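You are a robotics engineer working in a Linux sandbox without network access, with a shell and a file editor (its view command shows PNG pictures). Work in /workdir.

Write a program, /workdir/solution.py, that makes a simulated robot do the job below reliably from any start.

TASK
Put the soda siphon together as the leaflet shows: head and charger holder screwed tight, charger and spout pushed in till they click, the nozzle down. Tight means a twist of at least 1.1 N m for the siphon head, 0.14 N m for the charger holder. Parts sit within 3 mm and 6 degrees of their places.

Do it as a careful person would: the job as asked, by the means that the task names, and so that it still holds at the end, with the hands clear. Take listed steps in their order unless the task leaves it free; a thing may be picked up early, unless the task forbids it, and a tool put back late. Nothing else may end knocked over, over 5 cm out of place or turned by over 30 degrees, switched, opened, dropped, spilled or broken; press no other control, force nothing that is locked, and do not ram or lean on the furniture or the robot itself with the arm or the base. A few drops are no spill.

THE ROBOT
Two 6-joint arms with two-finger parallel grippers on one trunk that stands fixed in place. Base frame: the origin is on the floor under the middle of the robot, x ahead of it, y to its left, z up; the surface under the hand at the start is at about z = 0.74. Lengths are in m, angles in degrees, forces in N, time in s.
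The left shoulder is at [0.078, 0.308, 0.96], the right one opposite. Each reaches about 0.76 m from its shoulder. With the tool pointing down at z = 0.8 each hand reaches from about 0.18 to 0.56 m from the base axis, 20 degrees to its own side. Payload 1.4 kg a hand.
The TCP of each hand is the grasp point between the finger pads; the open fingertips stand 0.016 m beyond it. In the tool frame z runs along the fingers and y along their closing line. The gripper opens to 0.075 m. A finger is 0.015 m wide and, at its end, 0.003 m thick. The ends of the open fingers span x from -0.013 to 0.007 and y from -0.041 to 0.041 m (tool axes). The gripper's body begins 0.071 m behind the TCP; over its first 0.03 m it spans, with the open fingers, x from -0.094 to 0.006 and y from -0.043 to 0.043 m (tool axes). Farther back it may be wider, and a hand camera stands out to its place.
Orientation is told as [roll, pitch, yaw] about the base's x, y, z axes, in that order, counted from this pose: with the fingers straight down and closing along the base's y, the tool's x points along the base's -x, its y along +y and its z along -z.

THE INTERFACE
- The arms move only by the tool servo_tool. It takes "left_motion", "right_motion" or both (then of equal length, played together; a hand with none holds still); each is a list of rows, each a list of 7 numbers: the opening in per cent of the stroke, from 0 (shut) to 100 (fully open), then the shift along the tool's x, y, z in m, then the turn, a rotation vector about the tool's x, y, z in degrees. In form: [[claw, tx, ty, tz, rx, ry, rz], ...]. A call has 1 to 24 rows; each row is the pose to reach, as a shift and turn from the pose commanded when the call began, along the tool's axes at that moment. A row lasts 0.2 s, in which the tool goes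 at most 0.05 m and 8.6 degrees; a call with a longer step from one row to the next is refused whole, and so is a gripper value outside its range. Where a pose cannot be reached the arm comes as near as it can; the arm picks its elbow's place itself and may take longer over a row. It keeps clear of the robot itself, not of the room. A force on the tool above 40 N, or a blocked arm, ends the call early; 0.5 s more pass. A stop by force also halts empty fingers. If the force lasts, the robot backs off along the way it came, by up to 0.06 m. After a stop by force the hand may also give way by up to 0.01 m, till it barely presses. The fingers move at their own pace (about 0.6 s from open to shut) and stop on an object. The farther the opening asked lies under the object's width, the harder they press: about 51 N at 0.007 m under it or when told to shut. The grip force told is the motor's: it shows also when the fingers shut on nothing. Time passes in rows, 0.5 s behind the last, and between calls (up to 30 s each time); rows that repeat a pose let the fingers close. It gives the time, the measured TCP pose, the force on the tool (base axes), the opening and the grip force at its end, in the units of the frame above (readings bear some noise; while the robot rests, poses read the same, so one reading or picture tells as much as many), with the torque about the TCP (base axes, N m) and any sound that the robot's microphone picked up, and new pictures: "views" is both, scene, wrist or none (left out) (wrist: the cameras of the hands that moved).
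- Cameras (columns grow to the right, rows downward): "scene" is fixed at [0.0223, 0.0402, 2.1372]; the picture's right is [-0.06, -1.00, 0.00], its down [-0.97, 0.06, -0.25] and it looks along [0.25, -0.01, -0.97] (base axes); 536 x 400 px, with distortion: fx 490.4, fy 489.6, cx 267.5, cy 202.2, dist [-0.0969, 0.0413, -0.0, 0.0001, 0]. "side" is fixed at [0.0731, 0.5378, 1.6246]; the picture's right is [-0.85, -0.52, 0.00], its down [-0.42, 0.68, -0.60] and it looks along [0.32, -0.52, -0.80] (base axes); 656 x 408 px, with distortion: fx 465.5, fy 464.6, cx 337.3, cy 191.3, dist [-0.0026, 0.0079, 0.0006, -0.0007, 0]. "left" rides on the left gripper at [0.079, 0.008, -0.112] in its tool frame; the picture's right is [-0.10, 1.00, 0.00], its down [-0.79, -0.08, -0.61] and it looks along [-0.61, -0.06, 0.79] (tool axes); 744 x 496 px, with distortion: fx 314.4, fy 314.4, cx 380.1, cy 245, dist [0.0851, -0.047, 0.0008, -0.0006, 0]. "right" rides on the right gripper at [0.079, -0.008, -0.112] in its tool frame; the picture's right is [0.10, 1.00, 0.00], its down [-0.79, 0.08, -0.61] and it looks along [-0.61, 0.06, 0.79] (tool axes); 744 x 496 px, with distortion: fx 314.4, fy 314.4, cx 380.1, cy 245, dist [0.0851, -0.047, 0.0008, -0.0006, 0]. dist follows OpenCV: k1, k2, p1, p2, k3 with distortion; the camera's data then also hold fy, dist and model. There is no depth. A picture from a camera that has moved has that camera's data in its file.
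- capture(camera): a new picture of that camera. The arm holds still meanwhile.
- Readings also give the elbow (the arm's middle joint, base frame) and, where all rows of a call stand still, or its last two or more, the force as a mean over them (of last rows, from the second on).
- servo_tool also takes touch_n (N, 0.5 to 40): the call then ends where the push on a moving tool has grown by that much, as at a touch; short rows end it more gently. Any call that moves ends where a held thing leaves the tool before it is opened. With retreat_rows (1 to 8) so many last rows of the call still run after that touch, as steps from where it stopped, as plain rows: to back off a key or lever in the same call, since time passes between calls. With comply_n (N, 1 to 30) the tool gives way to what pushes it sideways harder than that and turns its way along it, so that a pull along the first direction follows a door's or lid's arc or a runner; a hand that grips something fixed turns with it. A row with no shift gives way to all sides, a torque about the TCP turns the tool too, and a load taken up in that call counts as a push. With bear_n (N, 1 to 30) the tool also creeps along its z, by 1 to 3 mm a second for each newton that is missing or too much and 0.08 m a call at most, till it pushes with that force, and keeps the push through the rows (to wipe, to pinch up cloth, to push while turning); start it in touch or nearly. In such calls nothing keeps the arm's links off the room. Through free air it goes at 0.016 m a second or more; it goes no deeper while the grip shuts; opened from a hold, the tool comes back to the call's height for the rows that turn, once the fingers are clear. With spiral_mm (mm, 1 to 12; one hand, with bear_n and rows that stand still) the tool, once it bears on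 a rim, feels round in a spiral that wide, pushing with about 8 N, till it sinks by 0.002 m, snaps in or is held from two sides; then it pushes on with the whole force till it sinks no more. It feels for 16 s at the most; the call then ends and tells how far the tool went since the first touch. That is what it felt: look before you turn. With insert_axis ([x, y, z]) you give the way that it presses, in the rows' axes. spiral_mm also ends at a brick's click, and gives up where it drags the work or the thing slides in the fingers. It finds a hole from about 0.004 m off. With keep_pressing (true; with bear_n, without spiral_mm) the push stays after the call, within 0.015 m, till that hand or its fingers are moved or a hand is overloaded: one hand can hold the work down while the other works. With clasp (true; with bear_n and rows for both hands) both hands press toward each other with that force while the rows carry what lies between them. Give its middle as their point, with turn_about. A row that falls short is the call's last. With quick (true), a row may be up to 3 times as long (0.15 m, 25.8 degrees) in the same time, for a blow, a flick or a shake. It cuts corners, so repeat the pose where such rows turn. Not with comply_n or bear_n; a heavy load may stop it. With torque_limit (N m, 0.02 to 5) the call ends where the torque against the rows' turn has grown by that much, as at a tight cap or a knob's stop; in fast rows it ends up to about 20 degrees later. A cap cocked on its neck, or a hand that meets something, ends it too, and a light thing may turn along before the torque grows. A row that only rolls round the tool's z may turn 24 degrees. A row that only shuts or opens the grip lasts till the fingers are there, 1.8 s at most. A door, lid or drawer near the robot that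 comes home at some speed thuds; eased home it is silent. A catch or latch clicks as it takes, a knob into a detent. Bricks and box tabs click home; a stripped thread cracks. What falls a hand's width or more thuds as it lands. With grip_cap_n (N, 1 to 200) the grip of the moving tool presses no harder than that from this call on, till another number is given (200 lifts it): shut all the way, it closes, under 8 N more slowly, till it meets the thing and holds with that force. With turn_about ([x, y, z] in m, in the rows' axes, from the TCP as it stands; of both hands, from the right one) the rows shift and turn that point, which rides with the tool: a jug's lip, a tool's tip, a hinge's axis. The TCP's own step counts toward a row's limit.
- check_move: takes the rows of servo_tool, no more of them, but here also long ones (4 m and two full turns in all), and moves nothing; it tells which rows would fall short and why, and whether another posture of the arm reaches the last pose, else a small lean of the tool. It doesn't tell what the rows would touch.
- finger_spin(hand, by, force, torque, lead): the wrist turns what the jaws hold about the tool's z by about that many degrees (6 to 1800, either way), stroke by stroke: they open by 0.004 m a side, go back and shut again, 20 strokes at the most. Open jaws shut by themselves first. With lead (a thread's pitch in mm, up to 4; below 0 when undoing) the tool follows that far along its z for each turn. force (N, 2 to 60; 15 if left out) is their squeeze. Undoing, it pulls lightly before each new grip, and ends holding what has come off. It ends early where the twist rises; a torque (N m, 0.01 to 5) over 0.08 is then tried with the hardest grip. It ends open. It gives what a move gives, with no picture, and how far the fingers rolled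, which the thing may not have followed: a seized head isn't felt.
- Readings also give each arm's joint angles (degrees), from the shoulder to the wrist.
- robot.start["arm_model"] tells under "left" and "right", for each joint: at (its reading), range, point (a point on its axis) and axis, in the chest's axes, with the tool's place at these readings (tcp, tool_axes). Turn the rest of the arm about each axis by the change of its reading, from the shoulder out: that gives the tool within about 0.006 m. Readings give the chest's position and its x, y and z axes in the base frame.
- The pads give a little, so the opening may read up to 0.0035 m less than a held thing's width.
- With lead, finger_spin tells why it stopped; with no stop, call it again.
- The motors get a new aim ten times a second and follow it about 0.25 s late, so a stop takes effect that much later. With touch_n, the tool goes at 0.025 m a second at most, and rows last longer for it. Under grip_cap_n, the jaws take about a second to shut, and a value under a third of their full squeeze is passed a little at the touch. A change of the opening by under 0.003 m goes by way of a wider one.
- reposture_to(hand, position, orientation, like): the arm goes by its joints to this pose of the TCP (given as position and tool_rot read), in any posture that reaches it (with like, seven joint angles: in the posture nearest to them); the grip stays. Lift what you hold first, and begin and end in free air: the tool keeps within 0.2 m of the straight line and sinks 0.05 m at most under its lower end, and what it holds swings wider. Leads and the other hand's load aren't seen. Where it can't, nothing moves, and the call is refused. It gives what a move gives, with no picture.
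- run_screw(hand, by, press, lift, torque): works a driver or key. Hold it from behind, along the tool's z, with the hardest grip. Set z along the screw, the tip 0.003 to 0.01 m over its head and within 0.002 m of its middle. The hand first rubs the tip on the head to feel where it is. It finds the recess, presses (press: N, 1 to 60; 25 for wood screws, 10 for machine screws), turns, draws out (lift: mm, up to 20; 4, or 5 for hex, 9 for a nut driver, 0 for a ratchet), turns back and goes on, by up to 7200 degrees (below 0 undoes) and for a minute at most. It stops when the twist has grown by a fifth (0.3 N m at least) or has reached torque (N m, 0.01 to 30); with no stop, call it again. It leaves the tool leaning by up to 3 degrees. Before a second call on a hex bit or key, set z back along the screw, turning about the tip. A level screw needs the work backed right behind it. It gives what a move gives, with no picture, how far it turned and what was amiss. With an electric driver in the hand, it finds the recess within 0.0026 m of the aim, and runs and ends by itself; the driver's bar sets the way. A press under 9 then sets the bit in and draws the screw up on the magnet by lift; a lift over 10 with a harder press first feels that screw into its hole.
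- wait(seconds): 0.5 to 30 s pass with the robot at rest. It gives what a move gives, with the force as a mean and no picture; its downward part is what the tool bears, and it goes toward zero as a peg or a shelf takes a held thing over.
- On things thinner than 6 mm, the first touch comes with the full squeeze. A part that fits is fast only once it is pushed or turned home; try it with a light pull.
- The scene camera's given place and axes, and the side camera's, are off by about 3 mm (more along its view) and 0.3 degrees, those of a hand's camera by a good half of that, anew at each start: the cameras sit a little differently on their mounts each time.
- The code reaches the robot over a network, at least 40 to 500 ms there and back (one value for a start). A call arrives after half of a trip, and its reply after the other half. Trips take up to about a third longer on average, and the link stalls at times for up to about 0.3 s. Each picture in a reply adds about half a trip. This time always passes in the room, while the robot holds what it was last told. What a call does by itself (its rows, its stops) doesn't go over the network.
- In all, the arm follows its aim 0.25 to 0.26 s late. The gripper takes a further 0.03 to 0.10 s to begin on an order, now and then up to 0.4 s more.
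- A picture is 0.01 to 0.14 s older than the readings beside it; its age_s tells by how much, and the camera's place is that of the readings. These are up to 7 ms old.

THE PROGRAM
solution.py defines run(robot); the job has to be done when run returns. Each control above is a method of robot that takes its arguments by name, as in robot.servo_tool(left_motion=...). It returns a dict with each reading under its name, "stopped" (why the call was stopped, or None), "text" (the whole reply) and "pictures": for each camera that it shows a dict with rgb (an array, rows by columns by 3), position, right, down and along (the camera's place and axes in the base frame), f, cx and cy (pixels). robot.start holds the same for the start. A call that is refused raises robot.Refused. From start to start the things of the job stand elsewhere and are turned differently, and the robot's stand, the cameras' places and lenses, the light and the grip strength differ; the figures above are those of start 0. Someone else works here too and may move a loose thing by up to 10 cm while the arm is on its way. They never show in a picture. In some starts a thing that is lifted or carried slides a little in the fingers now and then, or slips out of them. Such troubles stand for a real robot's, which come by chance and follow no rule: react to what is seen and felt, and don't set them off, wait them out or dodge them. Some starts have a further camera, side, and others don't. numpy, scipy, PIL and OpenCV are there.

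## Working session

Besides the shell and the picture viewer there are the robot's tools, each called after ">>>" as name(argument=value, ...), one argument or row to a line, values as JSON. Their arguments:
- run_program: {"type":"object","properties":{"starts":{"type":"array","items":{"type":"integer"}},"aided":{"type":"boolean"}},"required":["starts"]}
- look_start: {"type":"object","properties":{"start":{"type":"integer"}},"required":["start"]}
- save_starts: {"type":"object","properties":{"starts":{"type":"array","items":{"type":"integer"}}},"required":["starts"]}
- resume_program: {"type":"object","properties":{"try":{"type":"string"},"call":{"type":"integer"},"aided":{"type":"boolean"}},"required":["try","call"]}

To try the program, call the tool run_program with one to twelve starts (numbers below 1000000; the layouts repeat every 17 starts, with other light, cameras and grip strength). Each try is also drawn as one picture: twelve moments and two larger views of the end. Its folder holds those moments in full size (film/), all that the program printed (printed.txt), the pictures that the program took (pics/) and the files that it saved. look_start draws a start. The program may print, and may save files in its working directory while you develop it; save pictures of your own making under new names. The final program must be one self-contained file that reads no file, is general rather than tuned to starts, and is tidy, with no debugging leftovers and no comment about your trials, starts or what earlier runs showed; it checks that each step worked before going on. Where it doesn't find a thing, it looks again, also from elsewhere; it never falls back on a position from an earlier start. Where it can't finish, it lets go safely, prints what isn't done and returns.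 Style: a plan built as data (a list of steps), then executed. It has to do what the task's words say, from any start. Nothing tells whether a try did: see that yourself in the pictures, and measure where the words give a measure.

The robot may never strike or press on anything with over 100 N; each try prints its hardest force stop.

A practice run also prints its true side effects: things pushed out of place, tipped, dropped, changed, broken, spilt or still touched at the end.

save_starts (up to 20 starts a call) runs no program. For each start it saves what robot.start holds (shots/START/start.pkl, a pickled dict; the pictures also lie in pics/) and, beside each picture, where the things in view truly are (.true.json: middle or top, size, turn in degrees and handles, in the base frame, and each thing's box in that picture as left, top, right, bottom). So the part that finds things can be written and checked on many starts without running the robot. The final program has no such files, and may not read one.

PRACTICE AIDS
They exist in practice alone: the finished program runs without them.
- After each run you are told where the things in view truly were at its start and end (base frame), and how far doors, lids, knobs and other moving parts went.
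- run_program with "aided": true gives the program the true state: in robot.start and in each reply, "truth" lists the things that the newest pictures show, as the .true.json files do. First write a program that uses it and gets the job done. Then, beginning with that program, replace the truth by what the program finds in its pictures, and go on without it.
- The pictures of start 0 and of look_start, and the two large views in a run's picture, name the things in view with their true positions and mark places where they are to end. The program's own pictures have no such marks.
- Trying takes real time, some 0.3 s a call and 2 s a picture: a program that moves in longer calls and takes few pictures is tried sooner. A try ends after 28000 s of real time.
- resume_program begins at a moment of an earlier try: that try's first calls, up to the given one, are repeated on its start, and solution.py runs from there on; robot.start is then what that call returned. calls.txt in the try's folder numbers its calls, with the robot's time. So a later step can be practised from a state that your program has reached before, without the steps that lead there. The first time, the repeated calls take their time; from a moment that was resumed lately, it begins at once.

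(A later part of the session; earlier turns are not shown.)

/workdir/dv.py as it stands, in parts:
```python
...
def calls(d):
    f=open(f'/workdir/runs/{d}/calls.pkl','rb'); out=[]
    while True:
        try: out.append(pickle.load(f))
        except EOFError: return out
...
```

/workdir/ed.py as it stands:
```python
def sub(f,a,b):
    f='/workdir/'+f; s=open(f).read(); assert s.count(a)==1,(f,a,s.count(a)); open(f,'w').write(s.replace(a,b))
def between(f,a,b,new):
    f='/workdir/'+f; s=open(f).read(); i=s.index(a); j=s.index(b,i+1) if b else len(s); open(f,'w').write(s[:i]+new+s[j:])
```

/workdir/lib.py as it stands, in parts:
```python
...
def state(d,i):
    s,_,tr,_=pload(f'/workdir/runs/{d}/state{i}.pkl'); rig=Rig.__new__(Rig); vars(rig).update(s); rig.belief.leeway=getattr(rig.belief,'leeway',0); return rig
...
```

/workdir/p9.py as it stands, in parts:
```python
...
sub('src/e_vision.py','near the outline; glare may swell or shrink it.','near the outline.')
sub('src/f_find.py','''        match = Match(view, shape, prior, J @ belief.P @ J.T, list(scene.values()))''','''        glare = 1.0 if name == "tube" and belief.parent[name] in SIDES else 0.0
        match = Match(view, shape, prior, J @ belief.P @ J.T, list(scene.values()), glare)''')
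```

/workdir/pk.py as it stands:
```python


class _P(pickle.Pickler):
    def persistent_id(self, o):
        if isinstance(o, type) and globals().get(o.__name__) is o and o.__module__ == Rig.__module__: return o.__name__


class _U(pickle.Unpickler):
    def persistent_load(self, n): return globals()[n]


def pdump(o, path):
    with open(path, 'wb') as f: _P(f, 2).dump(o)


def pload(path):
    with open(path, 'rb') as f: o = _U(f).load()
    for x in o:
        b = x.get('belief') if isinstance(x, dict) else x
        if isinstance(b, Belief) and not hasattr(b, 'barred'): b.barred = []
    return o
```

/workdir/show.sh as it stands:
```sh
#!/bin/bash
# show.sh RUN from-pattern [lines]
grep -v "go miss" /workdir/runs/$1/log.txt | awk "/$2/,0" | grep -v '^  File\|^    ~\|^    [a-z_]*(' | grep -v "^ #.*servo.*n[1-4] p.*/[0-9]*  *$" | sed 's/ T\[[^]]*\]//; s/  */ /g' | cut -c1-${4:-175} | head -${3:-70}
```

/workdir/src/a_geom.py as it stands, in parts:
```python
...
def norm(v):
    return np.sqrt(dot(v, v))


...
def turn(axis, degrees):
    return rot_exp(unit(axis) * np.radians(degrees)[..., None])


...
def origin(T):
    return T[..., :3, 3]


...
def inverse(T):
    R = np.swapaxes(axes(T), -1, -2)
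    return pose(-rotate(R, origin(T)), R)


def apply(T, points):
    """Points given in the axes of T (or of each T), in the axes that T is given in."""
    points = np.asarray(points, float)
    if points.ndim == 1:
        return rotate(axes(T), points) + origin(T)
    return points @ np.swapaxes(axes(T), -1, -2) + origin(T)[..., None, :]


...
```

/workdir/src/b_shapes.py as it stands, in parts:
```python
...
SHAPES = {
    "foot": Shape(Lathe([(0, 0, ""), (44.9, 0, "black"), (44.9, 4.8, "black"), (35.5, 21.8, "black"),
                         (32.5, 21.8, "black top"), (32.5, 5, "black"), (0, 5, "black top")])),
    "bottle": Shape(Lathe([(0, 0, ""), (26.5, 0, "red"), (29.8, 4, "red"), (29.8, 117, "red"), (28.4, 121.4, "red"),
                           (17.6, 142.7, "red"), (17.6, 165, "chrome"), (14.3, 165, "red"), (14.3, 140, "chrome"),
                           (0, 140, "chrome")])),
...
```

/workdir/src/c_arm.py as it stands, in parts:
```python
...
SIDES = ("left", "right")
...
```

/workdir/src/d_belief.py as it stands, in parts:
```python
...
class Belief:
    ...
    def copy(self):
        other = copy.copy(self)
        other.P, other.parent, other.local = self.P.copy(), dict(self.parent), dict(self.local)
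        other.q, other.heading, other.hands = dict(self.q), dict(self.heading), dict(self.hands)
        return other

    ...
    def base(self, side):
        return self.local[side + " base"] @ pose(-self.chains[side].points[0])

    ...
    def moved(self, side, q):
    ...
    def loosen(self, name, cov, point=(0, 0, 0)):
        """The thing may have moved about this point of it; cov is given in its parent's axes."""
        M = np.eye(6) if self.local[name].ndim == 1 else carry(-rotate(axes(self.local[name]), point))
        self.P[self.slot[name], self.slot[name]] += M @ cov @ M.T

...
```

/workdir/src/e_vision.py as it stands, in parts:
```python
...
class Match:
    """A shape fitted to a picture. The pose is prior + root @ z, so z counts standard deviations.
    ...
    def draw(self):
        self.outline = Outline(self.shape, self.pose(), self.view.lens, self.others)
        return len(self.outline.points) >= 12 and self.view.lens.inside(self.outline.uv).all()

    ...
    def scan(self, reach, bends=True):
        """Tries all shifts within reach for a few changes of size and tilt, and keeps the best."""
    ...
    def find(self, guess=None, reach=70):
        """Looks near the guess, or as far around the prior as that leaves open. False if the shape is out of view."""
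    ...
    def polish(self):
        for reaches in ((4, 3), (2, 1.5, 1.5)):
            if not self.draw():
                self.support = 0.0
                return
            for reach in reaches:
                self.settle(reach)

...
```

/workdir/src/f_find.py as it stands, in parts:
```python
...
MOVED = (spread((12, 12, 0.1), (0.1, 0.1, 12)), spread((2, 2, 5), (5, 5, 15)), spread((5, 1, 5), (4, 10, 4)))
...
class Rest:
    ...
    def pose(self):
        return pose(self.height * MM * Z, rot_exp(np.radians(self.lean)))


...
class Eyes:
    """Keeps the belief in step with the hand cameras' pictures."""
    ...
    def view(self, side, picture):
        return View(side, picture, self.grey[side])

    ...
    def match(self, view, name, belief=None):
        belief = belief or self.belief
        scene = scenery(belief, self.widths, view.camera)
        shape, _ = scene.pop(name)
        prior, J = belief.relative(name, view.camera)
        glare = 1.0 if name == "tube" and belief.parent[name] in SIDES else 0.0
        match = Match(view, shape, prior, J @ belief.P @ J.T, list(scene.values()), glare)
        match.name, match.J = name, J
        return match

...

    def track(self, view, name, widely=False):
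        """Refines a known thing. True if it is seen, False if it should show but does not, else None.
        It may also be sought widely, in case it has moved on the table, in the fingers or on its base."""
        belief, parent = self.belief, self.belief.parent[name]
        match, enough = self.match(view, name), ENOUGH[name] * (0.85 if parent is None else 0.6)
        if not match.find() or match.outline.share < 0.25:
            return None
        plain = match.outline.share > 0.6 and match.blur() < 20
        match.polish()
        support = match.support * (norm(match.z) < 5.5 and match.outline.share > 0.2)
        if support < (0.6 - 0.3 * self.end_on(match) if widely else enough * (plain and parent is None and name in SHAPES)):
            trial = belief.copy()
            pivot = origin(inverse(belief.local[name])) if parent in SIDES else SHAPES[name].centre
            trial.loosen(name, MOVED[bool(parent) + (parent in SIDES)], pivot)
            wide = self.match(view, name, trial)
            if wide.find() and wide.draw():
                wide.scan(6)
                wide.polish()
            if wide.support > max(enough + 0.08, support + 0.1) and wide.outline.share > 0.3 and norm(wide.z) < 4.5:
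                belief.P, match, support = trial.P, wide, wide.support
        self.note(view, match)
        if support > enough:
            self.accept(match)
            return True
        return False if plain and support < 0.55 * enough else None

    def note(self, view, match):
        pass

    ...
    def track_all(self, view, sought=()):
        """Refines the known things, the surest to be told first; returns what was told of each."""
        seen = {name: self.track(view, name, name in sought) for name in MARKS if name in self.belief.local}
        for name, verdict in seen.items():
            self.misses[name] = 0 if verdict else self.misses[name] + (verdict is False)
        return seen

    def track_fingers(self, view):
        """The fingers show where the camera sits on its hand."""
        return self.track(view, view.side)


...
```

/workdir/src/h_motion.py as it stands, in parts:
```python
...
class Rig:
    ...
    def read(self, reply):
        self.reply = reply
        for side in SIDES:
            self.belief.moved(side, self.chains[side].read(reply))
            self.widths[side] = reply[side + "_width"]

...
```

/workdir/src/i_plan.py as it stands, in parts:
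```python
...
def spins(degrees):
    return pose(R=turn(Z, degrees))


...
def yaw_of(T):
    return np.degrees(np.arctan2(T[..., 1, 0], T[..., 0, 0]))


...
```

```bash
cd /workdir; cat src/e_vision.py; sed -n 1,190p src/d_belief.py | grep -v "^$" | sed -n 25,175p
```

```text
# ---------------------------------------------------------------- seeing

def ramp(x, zero, one):
    return np.clip((x - zero) / (one - zero), 0, 1)


# How well a colour suits a surface, from its brightness v and its green and blue shares g and b; the table is 1.
COLOURS = {
    "black": lambda v, g, b: ramp(v, 0.7, 0.42) * ramp(b, 0.55, 0.75) * ramp(b, 1.6, 1.3),
    "red": lambda v, g, b: ramp(g, 0.78, 0.58) * ramp(b - g, -0.16, -0.08),
    "orange": lambda v, g, b: ramp(g, 0.74, 0.62) * ramp(b - g, -0.06, -0.13) * ramp(v, 0.22, 0.42),
    "gold": lambda v, g, b: ramp(g, 0.58, 0.68) * ramp(b - g, -0.2, -0.38),
    "wood": lambda v, g, b: ramp(g, 0.58, 0.68) * ramp(b - g, -0.07, -0.16) * ramp(b - g, -0.48, -0.36),
    "blue": lambda v, g, b: ramp(b, 1.18, 1.52),
    "paper": lambda v, g, b: ramp(v, 0.95, 1.3) * ramp(b, 0.65, 0.8) * ramp(b, 1.4, 1.2),
    "white top": lambda v, g, b: ramp(v, 0.75, 1.1) * ramp(b, 0.65, 0.8) * ramp(b, 1.4, 1.2) * ramp(
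        v / (cv2.morphologyEx(v, cv2.MORPH_OPEN, np.ones((27, 27))) + 0.01), 1.04, 1.22),
    "white": lambda v, g, b: ramp(v, 0.2, 0.4) * ramp(b, 0.65, 0.8) * ramp(b, 1.4, 1.2),
}
LOOKS_LIKE = {"hand": "black", "black top": "black", "hole": "black", "gold top": "gold", "white top": "white"}
PALETTE = [LOOKS_LIKE.get(s, s) for s in SURFACES]
NONE, HAND = SURFACES.index("none"), SURFACES.index("hand")


def sample(image, uv):
    """Bilinear samples at an array of pixels with three dimensions."""
    uv = uv.astype(np.float32)
    return cv2.remap(image, uv[..., 0], uv[..., 1], cv2.INTER_LINEAR, borderMode=cv2.BORDER_REPLICATE)


def windows(image, uv, reach):
    """The square patches around some pixels."""
    uv = np.round(uv).astype(int)
    low = uv.min(0)
    crop = cv2.warpAffine(image, np.c_[np.eye(2), reach - low], (uv.max(0) - low + 2 * reach + 1).tolist(),
                          flags=cv2.INTER_NEAREST)
    return sliding_window_view(crop, (2 * reach + 1,) * 2)[uv[:, 1] - low[1], uv[:, 0] - low[0]]


class View:
    """A hand camera's picture, with its colours told against the table's."""

    def __init__(self, side, picture, grey):
        self.side, self.camera, self.lens = side, side + " camera", Lens(picture)
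        self.image = picture["rgb"].astype(np.float32) / np.float32(grey)
        self.maps = {}

    def colour(self, name):
        if "shares" not in self.maps:
            red, green, blue = cv2.split(cv2.GaussianBlur(self.image, (0, 0), 0.7))
            self.maps["shares"] = (np.maximum(np.maximum(red, green), blue), (green + 0.05) / (red + 0.05),
                                   (blue + 0.05) / (red + 0.05))
        if name not in self.maps:
            self.maps[name] = COLOURS[name](*self.maps["shares"])
        return self.maps[name]

    def edges(self):
        """Each pixel's edge strength times the cosine and the sine of twice its direction."""
        if "edges" not in self.maps:
            tone = cv2.GaussianBlur(np.sqrt(self.image + 0.05), (0, 0), 0.8)
            gx, gy = cv2.Sobel(tone, -1, 1, 0, scale=0.125), cv2.Sobel(tone, -1, 0, 1, scale=0.125)
            xx, yy, xy = (cv2.transform(a * b, np.ones((1, 3))) for a, b in ((gx, gx), (gy, gy), (gx, gy)))
            size = np.sqrt(xx + yy) + 1e-6
            gain = 1 / (size * (size + 0.014))
            self.maps["edges"] = ((xx - yy) * gain, 2 * xy * gain)
        return self.maps["edges"]

    def suits(self, outline, fetch):
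        """How well the colours on both sides suit each point of an outline; fetch(map, points, side) reads a map."""
        result = None
        for a, b in set(zip(outline.inner, outline.outer)):
            chosen, weight = np.flatnonzero((outline.inner == a) & (outline.outer == b)), np.float32(1)
            for own, far, side in ((PALETTE[a], PALETTE[b], -1), (PALETTE[b], PALETTE[a], 1)):
                if own in COLOURS:
                    weight = weight * (0.2 + 0.8 * fetch(self.colour(own), chosen, side))
                elif own == "none" and far in COLOURS and far != "white":
                    weight = weight * (1 - 0.3 * fetch(self.colour(far), chosen, side))
            if np.ndim(weight):
                result = np.ones((len(outline.uv),) + weight.shape[1:], np.float32) if result is None else result
                result[chosen] = weight
        return 1 if result is None else result


def scenery(belief, widths, camera, without=()):
    """All known shapes with their poses in a camera's axes."""
    back = inverse(belief.pose(camera))
    shapes = {name: SHAPES[name] for name in belief.things()}
    shapes.update({side: hand_shape(side, round(widths[side], 4)) for side in SIDES})
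    return {name: (shape, back @ belief.pose(name)) for name, shape in shapes.items() if name not in without}


def cast(scene, rays):
    """Distance, surface and the number in the scene of what each ray from the camera meets first."""
    depth, surface, number = np.full(len(rays), np.inf), np.zeros(len(rays), int), np.full(len(rays), -1)
    for i, (shape, T) in enumerate(scene):
        d, s = shape.cast(T, rays)
        nearer = d < depth
        depth[nearer], surface[nearer], number[nearer] = d[nearer], s[nearer], i
    return depth, surface, number


class Outline:
    """The visible edges of a shape whose pose T is given in the camera's axes."""

    def __init__(self, shape, T, lens, others, count=150):
        self.lens, self.points, self.share = lens, np.zeros((0, 3)), 0.0
        distance = max(norm(apply(T, shape.centre)), 0.06)
        spacing = max(2.2 * distance / lens.f[0], shape.radius / 50)
        points, tangents = shape.edges(origin(inverse(T)), spacing)
        seen, along = apply(T, points), tangents @ axes(T).T
        across = cross(unit(seen), along)
        keep = lens.inside(lens.pixels(seen), 4) & (norm(across) > 0.1)
        if not keep.any():
            return
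        length = (norm(across) * spacing * lens.f[0] / norm(seen))[keep]
        points, tangents, seen, across = points[keep], tangents[keep], seen[keep], unit(across[keep])
        aside = across * 0.25 * distance / lens.f[0]
        rays = unit(np.vstack([seen - aside, seen + aside]))
        depth, surface = (a.reshape(2, -1) for a in shape.cast(T, rays))
        own = (depth.max(0) > norm(seen) - MM) & (surface[0] != surface[1])
        points, tangents, seen, across = points[own], tangents[own], seen[own], across[own]
        depth, surface = depth[:, own], surface[:, own]
        wide = aside[own] * 6
        near, behind, _ = (a.reshape(2, -1) for a in cast(others, unit(np.vstack([seen - wide, seen + wide]))))
        surface = np.where((near < depth - MM) & (surface == NONE), behind, surface)
        looks = np.array(PALETTE)[surface]
        clear = (near.min(0) > norm(seen) - 3 * MM) & ~((looks[0] == looks[1]) & (behind == HAND).any(0))
        self.share = clear.sum() / max(len(clear), 1) * keep.mean()
        self.length = length[own] @ clear
        run = np.cumsum(length[own] * clear) / max(self.length / count, 1.5)
        chosen = np.flatnonzero(np.diff(np.floor(run), prepend=0))
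        self.points, self.tangents = points[chosen], tangents[chosen]
        self.inner, self.outer = surface[:, chosen]
        self.across = across[chosen] @ axes(T)
        outward, along = np.diff(1.0 * np.isinf(depth[:, chosen]), axis=0)[0], (self.points - shape.centre)[:, 2] / shape.radius
        self.swell = np.c_[outward, outward * along]
        self.place(T)

    def place(self, T):
        """Projects the same points for another pose: pixels, normals, and pixels per twist."""
        seen = apply(T, self.points)
        self.uv = self.lens.pixels(seen)
        by_shift = np.swapaxes(self.lens.pixels(seen[:, None] + 1e-5 * np.eye(3)) - self.uv[:, None], 1, 2) / 1e-5
        tangent = unit(rotate(by_shift, self.tangents @ axes(T).T))
        normal = tangent[:, ::-1] * [-1, 1]
        self.normal = normal * np.where(dot(normal, rotate(by_shift, self.across @ axes(T).T)) < 0, -1, 1)[:, None]
        self.by_twist = np.concatenate([by_shift, -by_shift @ skew(seen - origin(T))], -1)
        self.normal_by_twist = np.einsum("ni,nij->nj", self.normal, self.by_twist)


class Match:
    """A shape fitted to a picture. The pose is prior + root @ z, so z counts standard deviations.
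    Glare may swell or shrink the outline by so many pixels."""

    def __init__(self, view, shape, prior, cov, others, glare):
        self.view, self.shape, self.prior, self.others, self.glare = view, shape, prior, others, glare
        values, vectors = np.linalg.eigh(cov + spread(0.3, 0.2))
        self.root = vectors * np.sqrt(np.abs(values))
        self.z, self.support, self.outline = np.zeros(6), 0.0, None

    def pose(self):
        return nudged(self.prior, self.root @ self.z)

    def draw(self):
        self.outline = Outline(self.shape, self.pose(), self.view.lens, self.others)
        return len(self.outline.points) >= 12 and self.view.lens.inside(self.outline.uv).all()

    def blur(self):
        """How many pixels the prior leaves open."""
        return np.sqrt((norm(self.outline.by_twist @ self.root) ** 2).mean(0).max())

    def scan(self, reach, bends=True):
        """Tries all shifts within reach for a few changes of size and tilt, and keeps the best."""
        line, view = self.outline, self.view
        field = line.by_twist @ self.root
        mean = field.mean(0)
        still = np.linalg.svd(mean)[2][2:].T
        _, sizes, ways = np.linalg.svd(line.normal_by_twist @ self.root @ still, full_matrices=False)
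        steps = np.minimum(2.0 * sizes[:3] / np.sqrt(len(field)) / 1.3, [5, 2, 1] if bends else 0).astype(int)
        trials = np.array(list(itertools.product(*(np.arange(-n, n + 1) * 2.2 / (n + 0.3) for n in steps))))
        trials = trials[norm(trials) < 2.9] @ ways[:3] @ still.T
        offsets = np.clip(np.round(np.einsum("nij,tj->tni", field, trials)), -25, 25).astype(int)
        slack = np.abs(offsets).max()
        angle = 2 * np.arctan2(line.normal[:, 1], line.normal[:, 0]).astype(np.float32)[:, None, None]
        cos, sin = (windows(m, line.uv, reach + slack) for m in view.edges())
        response = np.maximum(cos * np.cos(angle) + sin * np.sin(angle), 0) * view.suits(
            line, lambda m, i, side: windows(m, line.uv[i] + 2 * side * line.normal[i], reach + slack))
        response = cv2.dilate(response.reshape(-1, response.shape[2]), np.ones((3, 3))).reshape(response.shape)
        patches = sliding_window_view(response, (2 * reach + 1,) * 2, axis=(1, 2))
        shifts = np.stack(np.meshgrid(*[np.arange(-reach, reach + 1)] * 2), -1) @ np.linalg.pinv(mean).T
        best = -np.inf
        for trial, offset in zip(trials, offsets + slack):
            fit = cv2.blur(patches[np.arange(len(offset)), offset[:, 1], offset[:, 0]].mean(0), (2, 2), anchor=(0, 0))
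            score = fit - dot(self.z + trial + shifts, self.z + trial + shifts) / 150
            if score.max() > best:
                best, at = score.max(), np.unravel_index(score.argmax(), score.shape)
                z, self.support = self.z + trial + shifts[at], fit[at]
        self.z = z

    def probe(self, reach):
        """The distance along each normal to the likeliest edge, and how good that edge is."""
        line, view = self.outline, self.view
        s = np.arange(-reach - 1.25, reach + 1.3, 0.5)
        path = line.uv[:, None] + s[:, None] * line.normal[:, None]
        beside = (line.normal[:, ::-1] * [-1, 1])[:, None]
        profile = sum(sample(view.image, path + k * beside) for k in (-1, 0, 1)) / 3
        step = norm(profile[:, 3:] - profile[:, :-3])
        s, path = (s[3:] + s[:-3]) / 2, (path[:, 3:] + path[:, :-3]) / 2
        angle = 2 * np.arctan2(line.normal[:, 1], line.normal[:, 0])[:, None]
        cos, sin = (sample(m, path) for m in view.edges())
        good = np.maximum(cos * np.cos(angle) + sin * np.sin(angle), 0) * view.suits(
            line, lambda m, i, side: sample(m, path[i] + 2 * side * line.normal[i, None]))
        peak = (step[:, 1:-1] >= step[:, 2:]) & (step[:, 1:-1] > step[:, :-2])
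        score = peak * good[:, 1:-1] * np.sqrt(step[:, 1:-1]) * np.exp(-0.5 * (s[1:-1] / (0.8 * reach)) ** 2)
        rows, i = np.arange(len(score)), score.argmax(1) + 1
        a, b, c = step[rows, i - 1], step[rows, i], step[rows, i + 1]
        found = score.max(1) > 0
        return np.where(found, s[i] + 0.25 * (a - c) / np.minimum(a - 2 * b + c, -1e-6), 0), found * good[rows, i]

    def settle(self, reach):
        """One round of robust least squares on the edges near the outline."""
        self.outline.place(self.pose())
        gap, good = self.probe(reach)
        J, swell = self.outline.normal_by_twist, self.glare * self.outline.swell
        A, fit = np.c_[J @ self.root, swell], np.r_[self.z, 0, 0]
        gap = gap + A @ fit
        trust = good * min(self.outline.length / 6, 40) / len(gap) / max(0.5, reach / 3) ** 2
        for _ in range(5):
            weight = trust / (1 + ((gap - A @ fit) / (reach / 3)) ** 2)
            fit = np.linalg.solve(A.T @ (weight[:, None] * A) + np.eye(8), A.T @ (weight * gap))
        self.z, self.support = fit[:6], float(np.mean(good * ramp(np.abs(gap - A @ fit), 1.6, 0.6)))
        told = np.linalg.inv(swell.T @ (weight[:, None] * swell) + np.eye(2)) @ (swell.T * weight)
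        weighed = J.T * weight - (J.T * weight) @ swell @ told
        self.information, self.pull = weighed @ J, weighed @ gap

    def find(self, guess=None, reach=70):
        """Looks near the guess, or as far around the prior as that leaves open. False if the shape is out of view."""
        if guess is not None:
            self.z = np.linalg.solve(self.root, twist_to(self.prior, guess))
        if not self.draw():
            return False
        if self.blur() > 1.2:
            self.scan(int(min(3.5 * self.blur() + 2, reach)))
        return True

    def polish(self):
        for reaches in ((4, 3), (2, 1.5, 1.5)):
            if not self.draw():
                self.support = 0.0
                return
            for reach in reaches:
                self.settle(reach)

    def merit(self):
        """The support, less for a shape that is mostly hidden."""
        return self.support * min(self.outline.share + 0.25, 1)

    def evidence(self, swing=0.0):
        """The fit as information, no surer than shapes and lenses allow, nor than so many degrees of a swing
        between the fingers."""
        T = self.pose()
        middle = apply(T, self.outline.points.mean(0))
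        floor = spread(0.12 + 0.7 * norm(middle), 0.3)
        floor[:3, :3] += np.outer(middle, middle) * 0.005 ** 2
        M, tool = carry(origin(T) - middle), inverse(MOUNTS[self.view.side])
        hinge = carry(origin(T) - origin(tool))[:, 3:] @ tool[:3, 1] * np.radians(swing)
        soften = np.linalg.inv(np.eye(6) + self.information @ (M @ floor @ M.T + np.outer(hinge, hinge)))
        return soften @ self.information, soften @ self.pull
            self.put(side + " sag", np.radians([0, 1.1, 0, 4, 9, 0]), np.diag(np.radians([0, 0.8, 0.8, 3, 5, 0]) ** 2))
            self.put(side + " wander", np.zeros(6), WANDER)
            self.put(side, pose(np.array([1.2, 0, -2]) * MM), spread(2, 0.3))
            self.put(side + " camera", MOUNTS[side], spread(1.5, 0.25), side)
        self.first_doubt = self.P.copy()
    def put(self, name, local, cov, parent=None):
        self.forget(name)
        self.parent[name], self.local[name] = parent, local
        self.P[self.slot[name], self.slot[name]] = cov
    def forget(self, name):
        self.P[self.slot[name]] = self.P[:, self.slot[name]] = 0
        self.local.pop(name, None)
        self.parent.pop(name, None)
    def things(self):
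        return [name for name in SHAPES if name in self.local]
    def root(self, name):
        """The hand that carries a thing, or else the thing that stands on the table under it."""
        while name not in SIDES and self.parent[name]:
            name = self.parent[name]
        return name
    def stack(self, name):
        """The thing and all that stands or falls with it."""
        return [other for other in self.things() if self.root(other) == self.root(name)]
    def load(self, side):
        return next((name for name in self.things() if self.parent[name] == side), None)
    def copy(self):
        other = copy.copy(self)
        other.P, other.parent, other.local = self.P.copy(), dict(self.parent), dict(self.local)
        other.q, other.heading, other.hands = dict(self.q), dict(self.heading), dict(self.hands)
        return other
    # -- hands
    def base(self, side):
        return self.local[side + " base"] @ pose(-self.chains[side].points[0])
    def joint_errors(self, side, q):
        offset = self.local[side + " offset"] + BACKLASH * self.heading[side]
        return offset + self.local[side + " sag"] * self.chains[side].levers(q + offset)
    def arm_at(self, side, q):
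        """The true pose of the tool and the true places of the joints at these readings."""
        T, _, points = self.chains[side].frames(q + self.joint_errors(side, q))
        base = self.base(side)
        return nudged(base @ T, self.local[side + " wander"]) @ self.local[side], apply(base, points)
    def posture(self, side, goal):
        """The readings at which the tool truly has this pose, and the room left to the arm's limits in degrees."""
        chain = self.chains[side]
        flange = nudged(goal @ inverse(self.local[side]), -self.local[side + " wander"])
        bent, spare = chain.solve(inverse(self.base(side)) @ flange)
        q = bent - self.joint_errors(side, bent - self.joint_errors(side, bent))
        room = np.degrees(np.minimum(q - chain.limits[:, 0], chain.limits[:, 1] - q).min(-1))
        return q, np.minimum(room, spare / MM - 3)
    def eased(self, side, goal):
        """The same pose of the tool, leaning by up to 20 degrees where the wrist cannot bend that far."""
        chain, q = self.chains[side], self.posture(side, goal)[0]
        excess = np.clip(q[..., 3] - np.clip(q[..., 3], *(chain.limits[3] + np.radians([8, -8]))), -0.35, 0.35)
        return pose(origin(goal), rot_exp(-chain.frames(q)[1][..., 3, :] * excess[..., None]) @ axes(goal))
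    def moved(self, side, q):
        change = q - self.q[side]
        self.heading[side] = np.where(np.abs(change) > np.radians(0.15), np.sign(change), self.heading[side])
        self.q[side] = q
        self.hands.pop(side, None)
        travel = np.degrees(norm(change * [1, 1, 1, 0.7, 0.7, 0.5]))
        keep, slot = np.exp(-travel / 80 - 0.02 * min(travel, 1)), self.slot[side + " wander"]
        self.local[side + " wander"] = self.local[side + " wander"] * keep
        self.P[slot] *= keep
        self.P[:, slot] *= keep
        self.P[slot, slot] += WANDER * (1 - keep ** 2)
    # -- poses
    def pose(self, name):
        if name is None:
            return np.eye(4)
        if name in SIDES:
            if name not in self.hands:
                self.hands[name] = self.arm_at(name, self.q[name])[0]
            return self.hands[name]
        return self.pose(self.parent[name]) @ self.local[name]
    def linear(self, name):
        """A pose in the room, and how its twist follows from the filter's entries."""
        J = np.zeros((6, len(self.P)))
        if name is None:
            return np.eye(4), J
        if name in SIDES:
            chain, q, base = self.chains[name], self.q[name], self.local[name + " base"]
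            bent = q + self.joint_errors(name, q)
            flange, by_joint = chain.jacobian(bent)
            above = nudged(self.base(name) @ flange, self.local[name + " wander"])
            J[:, self.slot[name + " base"]] = carry(origin(above) - origin(base))
            J[:, self.slot[name + " offset"]] = both(axes(base)) @ by_joint
            J[:, self.slot[name + " sag"]] = both(axes(base)) @ by_joint * chain.levers(bent)
            J[:, self.slot[name + " wander"]] = np.eye(6)
        else:
            above, J = self.linear(self.parent[name])
        T = above @ self.local[name]
        J = carry(origin(T) - origin(above)) @ J
        J[:, self.slot[name]] += both(axes(above))
        return T, J
    def relative(self, name, frame):
        """A pose in the axes of another, and how its twist in those axes follows from the entries."""
        (T, J), (F, K) = self.linear(name), self.linear(frame)
        return inverse(F) @ T, both(axes(F).T) @ (J - carry(origin(T) - origin(F)) @ K)
    def doubt(self, name, frame, point=(0, 0, 0)):
        """The covariance of a point of a thing, in the axes of another."""
        T, J = self.relative(name, frame)
        J = (carry(rotate(axes(T), point)) @ J)[:3]
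        return J @ self.P @ J.T
    def loosen(self, name, cov, point=(0, 0, 0)):
        """The thing may have moved about this point of it; cov is given in its parent's axes."""
        M = np.eye(6) if self.local[name].ndim == 1 else carry(-rotate(axes(self.local[name]), point))
        self.P[self.slot[name], self.slot[name]] += M @ cov @ M.T
    def attach(self, name, parent):
        """From now on the thing moves with this parent."""
        local, J = self.relative(name, parent)
        M = np.eye(len(self.P))
        M[self.slot[name]] = J
        self.P = M @ self.P @ M.T
        self.parent[name], self.local[name] = parent, local
    def update(self, J, information, pull):
        """Takes in a measurement with the cost (J x)' information (J x) / 2 - pull' (J x)."""
        PJ = self.P @ J.T
        gain = PJ @ np.linalg.inv(np.eye(len(J)) + information @ J @ PJ)
        step = gain @ pull
        self.P = self.P - gain @ information @ PJ.T
        self.P, self.hands = (self.P + self.P.T) / 2, {}
        for name, local in self.local.items():
            own = step[self.slot[name]]
            self.local[name] = local + own if local.ndim == 1 else nudged(local, own)
    def tie(self, name, frame, point, at, rows, mm, axis=None, degrees=1.0):
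        """A point of the thing lies at the given place of the frame along the frame's axes named by rows;
        axis = (direction in the thing, direction in the frame) makes these two agree as well."""
        T, J = self.relative(name, frame)
        J = carry(rotate(axes(T), point)) @ J
        information, error = np.zeros((6, 6)), np.r_[np.asarray(at) - apply(T, point), 0, 0, 0]
        information[rows, rows] = (np.asarray(mm) * MM) ** -2
        if axis is not None:
            now, wanted = rotate(axes(T), axis[0]), unit(axis[1])
            error[3:] = unit(cross(now, wanted)) * np.radians(degrees_between(now, wanted))
            information[3:, 3:] = (np.eye(3) - np.outer(wanted, wanted)) / np.radians(degrees) ** 2
        self.update(J, information, information @ error)
```

```bash
cd /workdir; cat ed.py
PYTHONPATH=. python3 - <<'E'
from ed import *
sub('src/f_find.py','''            wide = self.match(view, name, trial)
            if wide.find() and wide.draw():
                wide.scan(6)
                wide.polish()
''','''            wide = self.refit(view, name, trial, 0)
            if name == "head" and widely and parent not in SIDES:
                wide = max([wide] + [self.refit(view, name, trial, by) for by in (-40, -20, 20, 40)], key=Match.merit)
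''')
sub('src/f_find.py','''    def track(self, view, name, widely=False):''','''    def refit(self, view, name, belief, degrees):
        """A fit from afar, begun with the thing turned about its axis."""
        match = self.match(view, name, belief)
        if match.find(match.prior @ pose(R=turn(Z, degrees))) and match.draw():
            match.scan(6)
            match.polish()
        return match

    def track(self, view, name, widely=False):''')
E
cat > t53.py <<'E'
# head yaw recovery after strokes
from lib import *
import sys,re
res={}
for d in sys.argv[1:]:
    txt=open(f'runs/{d}/log.txt').read().split('\n')
    ks=[k for k,l in enumerate(txt) if 'WIND head' in l]
    for k in ks[-3:]:
        true=float(txt[k].split('(')[1].split(',')[0])
        n=int([l for l in txt[k:] if 'LOOK' in l][0].split()[0][1:])
        b0,w,grey,side,pic,jpg=pload(f'runs/{d}/v{n:03d}.pkl'); pic['rgb']=cv2.imdecode(jpg,1)
        out=[]
        for off in (0,-30,30,-45):
            b=b0.copy(); e=Eyes(b,w,grey); v=e.view(side,pic)
            if off: b.local['head']=b.local['head']@spins(true+off-yaw_of(b.pose('head')))
            sup={}; e.note=lambda view,m:sup.__setitem__(m.name,m.support)
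            t=time.time(); e.track_fingers(v); e.track_all(v,['head']); t=time.time()-t
            err=(yaw_of(b.pose('head'))-true+180)%360-180; out.append(f"{err:4.0f} {sup.get('head',0):.2f}"); res.setdefault(off,[]).append(abs(err)<6)
        print(d,n,' | '.join(out),f'{t:.1f}s')
print({k:np.mean(v) for k,v in res.items()})
E
python3 t53.py 035_start47 035_start60 031_start20 031_start36 031_start43 031_start46 031_start50 033_start64 033_start63 033_start66
```

```text
def sub(f,a,b):
    f='/workdir/'+f; s=open(f).read(); assert s.count(a)==1,(f,a,s.count(a)); open(f,'w').write(s.replace(a,b))
def between(f,a,b,new):
    f='/workdir/'+f; s=open(f).read(); i=s.index(a); j=s.index(b,i+1) if b else len(s); open(f,'w').write(s[:i]+new+s[j:])
035_start47 437   -0 0.46 |   -1 0.46 |    0 0.46 |  -42 0.21 1.9s
035_start47 473    1 0.45 |    0 0.46 |    1 0.46 |    0 0.44 3.1s
035_start47 489   25 0.21 |   -1 0.52 |   26 0.22 |  -45 0.13 2.7s
035_start60 211    1 0.44 |  -30 0.17 |    1 0.45 |  -45 0.15 1.8s
035_start60 231    1 0.57 |    1 0.56 |    1 0.57 |    1 0.55 3.3s
035_start60 248    2 0.50 |    2 0.50 |    2 0.50 |  -45 0.17 2.6s
031_start20 304    0 0.43 |   -0 0.43 |    0 0.44 |  -45 0.15 2.4s
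031_start20 326   -1 0.41 |   -2 0.41 |   -1 0.43 |   -1 0.42 2.5s
031_start20 349   -1 0.42 |   -1 0.45 |   -0 0.45 |  -47 0.19 2.5s
031_start36 324   -1 0.42 |   -0 0.42 |   -1 0.42 |  -45 0.18 2.1s
031_start36 351    0 0.39 |   -0 0.38 |   -0 0.41 |   -0 0.37 2.9s
031_start36 367   -0 0.48 |   -0 0.51 |    1 0.50 |  -47 0.19 2.5s
031_start43 321    1 0.47 |    1 0.46 |    1 0.46 |   -1 0.30 2.4s
031_start43 349    2 0.53 |    2 0.53 |    2 0.53 |    2 0.54 3.4s
031_start43 367    1 0.50 |    1 0.50 |    1 0.51 |  -45 0.16 3.2s
031_start46 325    1 0.48 |    1 0.46 |    1 0.47 |    1 0.47 2.7s
031_start46 345    1 0.45 |   -0 0.48 |    1 0.45 |  -47 0.21 2.2s
031_start46 357    1 0.47 |    1 0.46 |    2 0.45 |  -44 0.20 2.5s
031_start50 326   -0 0.45 |   -0 0.49 |    0 0.47 |  -45 0.17 1.8s
031_start50 357   -0 0.45 |   -0 0.43 |   -0 0.44 |   -1 0.40 3.3s
031_start50 373    0 0.51 |   -0 0.50 |    1 0.48 |  -47 0.21 2.9s
033_start64 336   -1 0.47 |   -1 0.56 |   -0 0.54 |  -45 0.13 2.5s
033_start64 351    0 0.40 |   -0 0.42 |   -0 0.42 |  -44 0.20 2.5s
033_start64 378    1 0.45 |    0 0.46 |   -0 0.39 |   -0 0.38 2.9s
033_start63 377    0 0.49 |    0 0.52 |    0 0.49 |  -45 0.15 3.3s
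033_start63 401    1 0.39 |    1 0.40 |    1 0.41 |    1 0.41 2.3s
033_start63 425    0 0.41 |    0 0.43 |    1 0.44 |  -42 0.19 2.4s
033_start66 350   -1 0.38 |   -1 0.38 |    0 0.43 |  -45 0.16 2.4s
033_start66 387   -0 0.38 |   -1 0.39 |   -0 0.40 |   -1 0.38 3.0s
033_start66 406    1 0.38 |   -0 0.42 |   30 0.16 |  -45 0.13 2.5s
{0: np.float64(0.9666666666666667), -30: np.float64(0.9666666666666667), 30: np.float64(0.9333333333333333), -45: np.float64(0.36666666666666664)}
```

```bash
cd /workdir; PYTHONPATH=. python3 - <<'E'
from ed import *
between('src/f_find.py','    def refit(','    def track(','''    def refit(self, view, name, degrees):
        """A fit from afar, begun with the thing turned about its axis. It may have moved on the table,
        in the fingers or on its base."""
        trial, parent = self.belief.copy(), self.belief.parent[name]
        trial.local[name] = trial.local[name] @ pose(R=turn(Z, degrees))
        pivot = origin(inverse(trial.local[name])) if parent in SIDES else SHAPES[name].centre
        trial.loosen(name, MOVED[bool(parent) + (parent in SIDES)], pivot)
        match = self.match(view, name, trial)
        if match.find() and match.draw():
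            match.scan(6)
            match.polish()
        return match

''')
between('src/f_find.py','            trial = belief.copy()\n            pivot','        self.note(view','''            turns = (0, -20, 20, -40, 40) if name == "head" and widely and parent not in SIDES else (0,)
            wide = max((self.refit(view, name, by) for by in turns), key=lambda m: m.support)
            if wide.support > max(enough + 0.08, support + 0.1) and wide.outline.share > 0.3 and norm(wide.z) < 4.5:
                belief.P, belief.local, match, support = wide.belief.P, wide.belief.local, wide, wide.support
''')
sub('src/f_find.py','''        It may also be sought widely, in case it has moved on the table, in the fingers or on its base."""''','''        It may also be sought widely."""''')
sub('src/f_find.py','match.name, match.J = name, J','match.name, match.J, match.belief = name, J, belief')
E
python3 t53.py 035_start47 035_start60 031_start20 031_start43 033_start66 | tail -16; ./show.sh 033_start49 "DROP head" 200 170 | grep "TAKE\|^!!\|in hand\|^==" | head -24
```

```text
035_start47 437   -0 0.46 |   -0 0.47 |   -0 0.47 |   -0 0.45 1.7s
035_start47 473    0 0.45 |    1 0.45 |    1 0.46 |    0 0.46 3.0s
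035_start47 489   -0 0.51 |   -0 0.51 |   -0 0.52 |   -0 0.50 2.6s
035_start60 211    1 0.44 |    1 0.45 |    1 0.45 |    1 0.41 1.7s
035_start60 231    1 0.57 |    1 0.56 |    1 0.57 |    1 0.57 2.8s
035_start60 248    2 0.50 |    2 0.50 |    2 0.51 |    2 0.51 2.5s
031_start20 304    0 0.43 |    0 0.45 |   -0 0.44 |   -0 0.43 2.1s
031_start20 326   -1 0.43 |   -1 0.42 |   -1 0.42 |   -1 0.41 2.2s
031_start20 349   -1 0.42 |   -1 0.44 |   -1 0.46 |   -1 0.43 2.1s
031_start43 321    1 0.47 |    1 0.46 |    1 0.46 |    1 0.45 2.0s
031_start43 349    2 0.53 |    1 0.54 |    2 0.53 |    1 0.53 2.8s
031_start43 367    1 0.50 |    1 0.51 |    1 0.50 |    1 0.51 2.8s
033_start66 350   -1 0.38 |    0 0.43 |    0 0.44 |   -1 0.41 2.1s
033_start66 387   -0 0.38 |    0 0.40 |   -0 0.39 |   -0 0.38 3.1s
033_start66 406    1 0.38 |    0 0.43 |    0 0.42 |    1 0.43 2.4s
{0: np.float64(1.0), -30: np.float64(1.0), 30: np.float64(1.0), -45: np.float64(1.0)}
!! DROP head [ 456.4 -214.4 800.1]
!! TROUBLE after call 233: the head has slipped out of the fingers < fit insert hover travel follow play feel_grips
!! TROUBLE after call 247: no hand can put the head in another place < fit free_place
 TAKE head right cost 17.7 grip (0, 0, 12) tilt 110 up 0.9
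 head in hand [-9.6 -0.1 4.8] ax [53.8 0.3 19.7] to seat [ -75.5 -340.7 -80.3] 164.4deg sd [26.5 6. 1. ] ERR [-4. -2.7 1.2] tilt 164/163
!! TROUBLE after call 260: the head cannot be put down as it is held < fit move set_down hover
!! TROUBLE after call 260: no hand can put the head in another place < fit free_place free_place
!! TROUBLE after call 260: no hand can put the head in another place < fit free_place free_place
!! TROUBLE after call 260: no hand can put the head in another place < tidy_up free_place
!! TROUBLE after call 260: no hand can put the head in another place < fit free_place free_place
!! TROUBLE after call 260: no hand can put the head in another place < fit free_place free_place
!! TROUBLE after call 260: no hand can put the head in another place < fit free_place free_place
!! TROUBLE after call 260: no hand can put the head in another place < fit free_place free_place
== FAILED
```

```bash
cd /workdir; awk '/ #414 /,/ #425 /' runs/033_start53/log.txt | sed 's/  */ /g; s/(the readings.*//' | cut -c1-190; awk '/ #461 /,/ #468 /' runs/033_start53/log.txt | sed 's/  */ /g; s/(the readings.*//' | cut -c1-190;  python3 - <<'E'
from lib import *
C={c[0]:c for c in calls('033_start53')}
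rig=state('033_start53','9_434'); b=rig.belief
for n in (419,420,421,422,466):
    if n in C:
        b.moved('right',C[n][4]['right']); T=b.pose('right'); w=C[n][3]['right_width']
        print(n,origin(T)*1000,'z-row',T[2,:3],[round(float(apply(T,np.array([x,s*(w/2+2e-3),z*1e-3]))[2]*1000),1) for x,z in ((5.5e-3,16),(-6e-3,16),(-11e-3,8),(-22e-3,-8),(-58e-3,-50),(-94e-3,-50)) for s in (-1,1)])
E
```

```text
 #414 823s servo r n9 p[ 271.7 -276.6 803.7] F[-0.2 0.5 2.8] T[-0.1, 0.12, -0.05] w36.4/0 
 #415 LOOK r spout=True righ+0.67/1 foot+0.60/1 bloc+0.82/2 char+0.61/1 spou+0.56/1
 #416 826s servo r n10 p[ 277.2 -256.1 766. ] F[ 0.4 -1.6 2.8] T[0.03, 0.07, 0.07] w36.4/0 
 go miss [-2.2 -0.7 -2. ] 1.0deg
 #417 LOOK r spout=True righ+0.69/1 foot+0.58/0 bloc+0.84/0 char+0.56/1 spou+0.43/1
 #418 828s servo r n5 p[ 277.9 -252.7 761.2] F[-3.8 -6.1 17.3] T[-0.03, 0.55, 0.15] w36.4/0 
 go miss [-3.4 -3.5 3.6] 1.6deg
 #419 830s servo r n4 p[ 277.9 -252.5 760.8] F[-6.1 -7.8 26. ] T[-0.01, 0.76, 0.13] w36.4/0 
 go miss [-3.5 -3.3 3.2] 1.5deg
 #420 831s servo r n4 p[ 277.6 -252.2 760.5] F[-6.7 -9.8 29.4] T[-0.02, 0.86, 0.22] w36.4/0 
 go miss [-3.7 -3. 2.9] 1.5deg
 #421 832s servo r n4 p[ 276.9 -252. 759.7] F[ -7.1 -10.9 32. ] T[-0.1, 0.86, 0.15] w36.4/0 
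 go miss [-4.4 -2.8 2.1] 1.5deg
 trim False in 3 miss [-4.4 -2.8 2.1] 1.5deg
 #422 833s servo r n2 p[ 268.1 -252.6 759.5] F[ -7.6 -10.5 33.5] T[-0.11, 0.16, 0.0] w14.7/60 stopped in row 1 (right hand): the force on the tool passed its limit at 41 N 
 #423 836s servo r n10 p[ 269. -252.8 803.6] F[-0.2 -0.4 -3.8] T[0.04, -0.09, -0.03] w15.0/60 stops so far: 1, the hardest at 41 N
 go miss [ 0.7 -0.2 -1. ] 0.5deg
 #424 LOOK r spout=True righ+0.51/1 foot+0.75/1 bloc+0.83/1 char+0.66/1 spou+0.58/2
 spout in hand [-16.5 -0.1 23.4] ax [ -9.5 53.7 -17.6] to seat [-143.1 -61.8 -153.6] 77.4deg sd [1.7 1.3 1.2] ERR [ 0.2 -2.3 0.3] tilt 78/90
 #425 841s servo r n19 p[ 252.5 -349.9 999.5] F[ 0. 1.2 -3. ] T[0.02, -0.02, 0.06] w14.9/60 stops so far: 1, the hardest at 41 N
 #461 LOOK r spout=True righ+0.64/1 foot+0.63/0 bloc+0.78/1 char+0.67/0 spou+0.57/2
 #462 906s servo r n10 p[ 280.8 -253.9 766.8] F[ 0.6 -2.1 3.3] T[0.05, 0.08, 0.08] w36.7/0 stops so far: 1, the hardest at 41 N
 go miss [-1.2 -1. -0.8] 0.4deg
 #463 LOOK r spout=True righ+0.68/1 foot+0.56/1 bloc+0.83/1 char+0.56/0 spou+0.51/1
 #464 908s servo r n6 p[ 280.1 -251.6 762. ] F[-6.1 -9.7 26.8] T[-0.1, 0.82, 0.27] w36.7/0 stops so far: 1, the hardest at 41 N
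 go miss [-4.3 -5.4 5.1] 2.0deg
 #465 909s servo r n5 p[ 278.2 -251.4 759.6] F[ -8.7 -11.6 33.1] T[-0.11, 0.97, 0.22] w36.7/1 stops so far: 1, the hardest at 41 N
 go miss [-6.2 -5.2 2.7] 2.3deg
 #466 911s servo r n5 p[ 280. -252.1 762.5] F[-3.4 -2.6 11.6] T[-0.09, 0.36, 0.11] w36.6/0 stopped in row 4 (right hand): the force on the tool passed its limit at 49 N 
 go miss [-4.4 -5.9 5.6] 2.1deg
 #467 912s servo r n6 p[ 278.6 -251.5 759.9] F[-8.1 -8.6 32.7] T[-0.15, 0.94, 0.18] w36.8/0 stops so far: 2, the hardest at 49 N
 go miss [-5.8 -5.4 3. ] 2.3deg
 trim False in 3 miss [-5.8 -5.4 3. ] 2.3deg
 #468 915s servo r n10 p[ 273.8 -265.6 788.2] F[ 0.1 2.2 -4.4] T[-0.11, -0.07, -0.06] w36.8/0 stops so far: 2, the hardest at 49 N
419 [ 277.83 -252.37  761.12] z-row [-0.49 -0.17 -0.85] [748.2, 741.3, 753.9, 746.9, 763.2, 756.2, 782.2, 775.3, 835.8, 828.8, 853.4, 846.5]
420 [ 277.56 -252.07  760.83] z-row [-0.49 -0.17 -0.85] [747.9, 741.0, 753.6, 746.6, 762.9, 755.9, 781.9, 775.0, 835.5, 828.5, 853.1, 846.2]
421 [ 276.84 -251.52  760.13] z-row [-0.49 -0.17 -0.86] [747.2, 740.3, 752.8, 745.9, 762.1, 755.2, 781.2, 774.3, 834.7, 827.8, 852.3, 845.4]
422 [ 268.13 -252.14  759.94] z-row [-0.49 -0.14 -0.86] [744.7, 742.2, 750.4, 747.8, 759.7, 757.2, 778.9, 776.3, 832.7, 830.1, 850.3, 847.7]
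466 [ 279.86 -251.74  762.86] z-row [-0.47 -0.23 -0.85] [751.4, 741.9, 756.8, 747.3, 766.0, 756.5, 784.8, 775.3, 837.5, 828.0, 854.4, 844.9]
```

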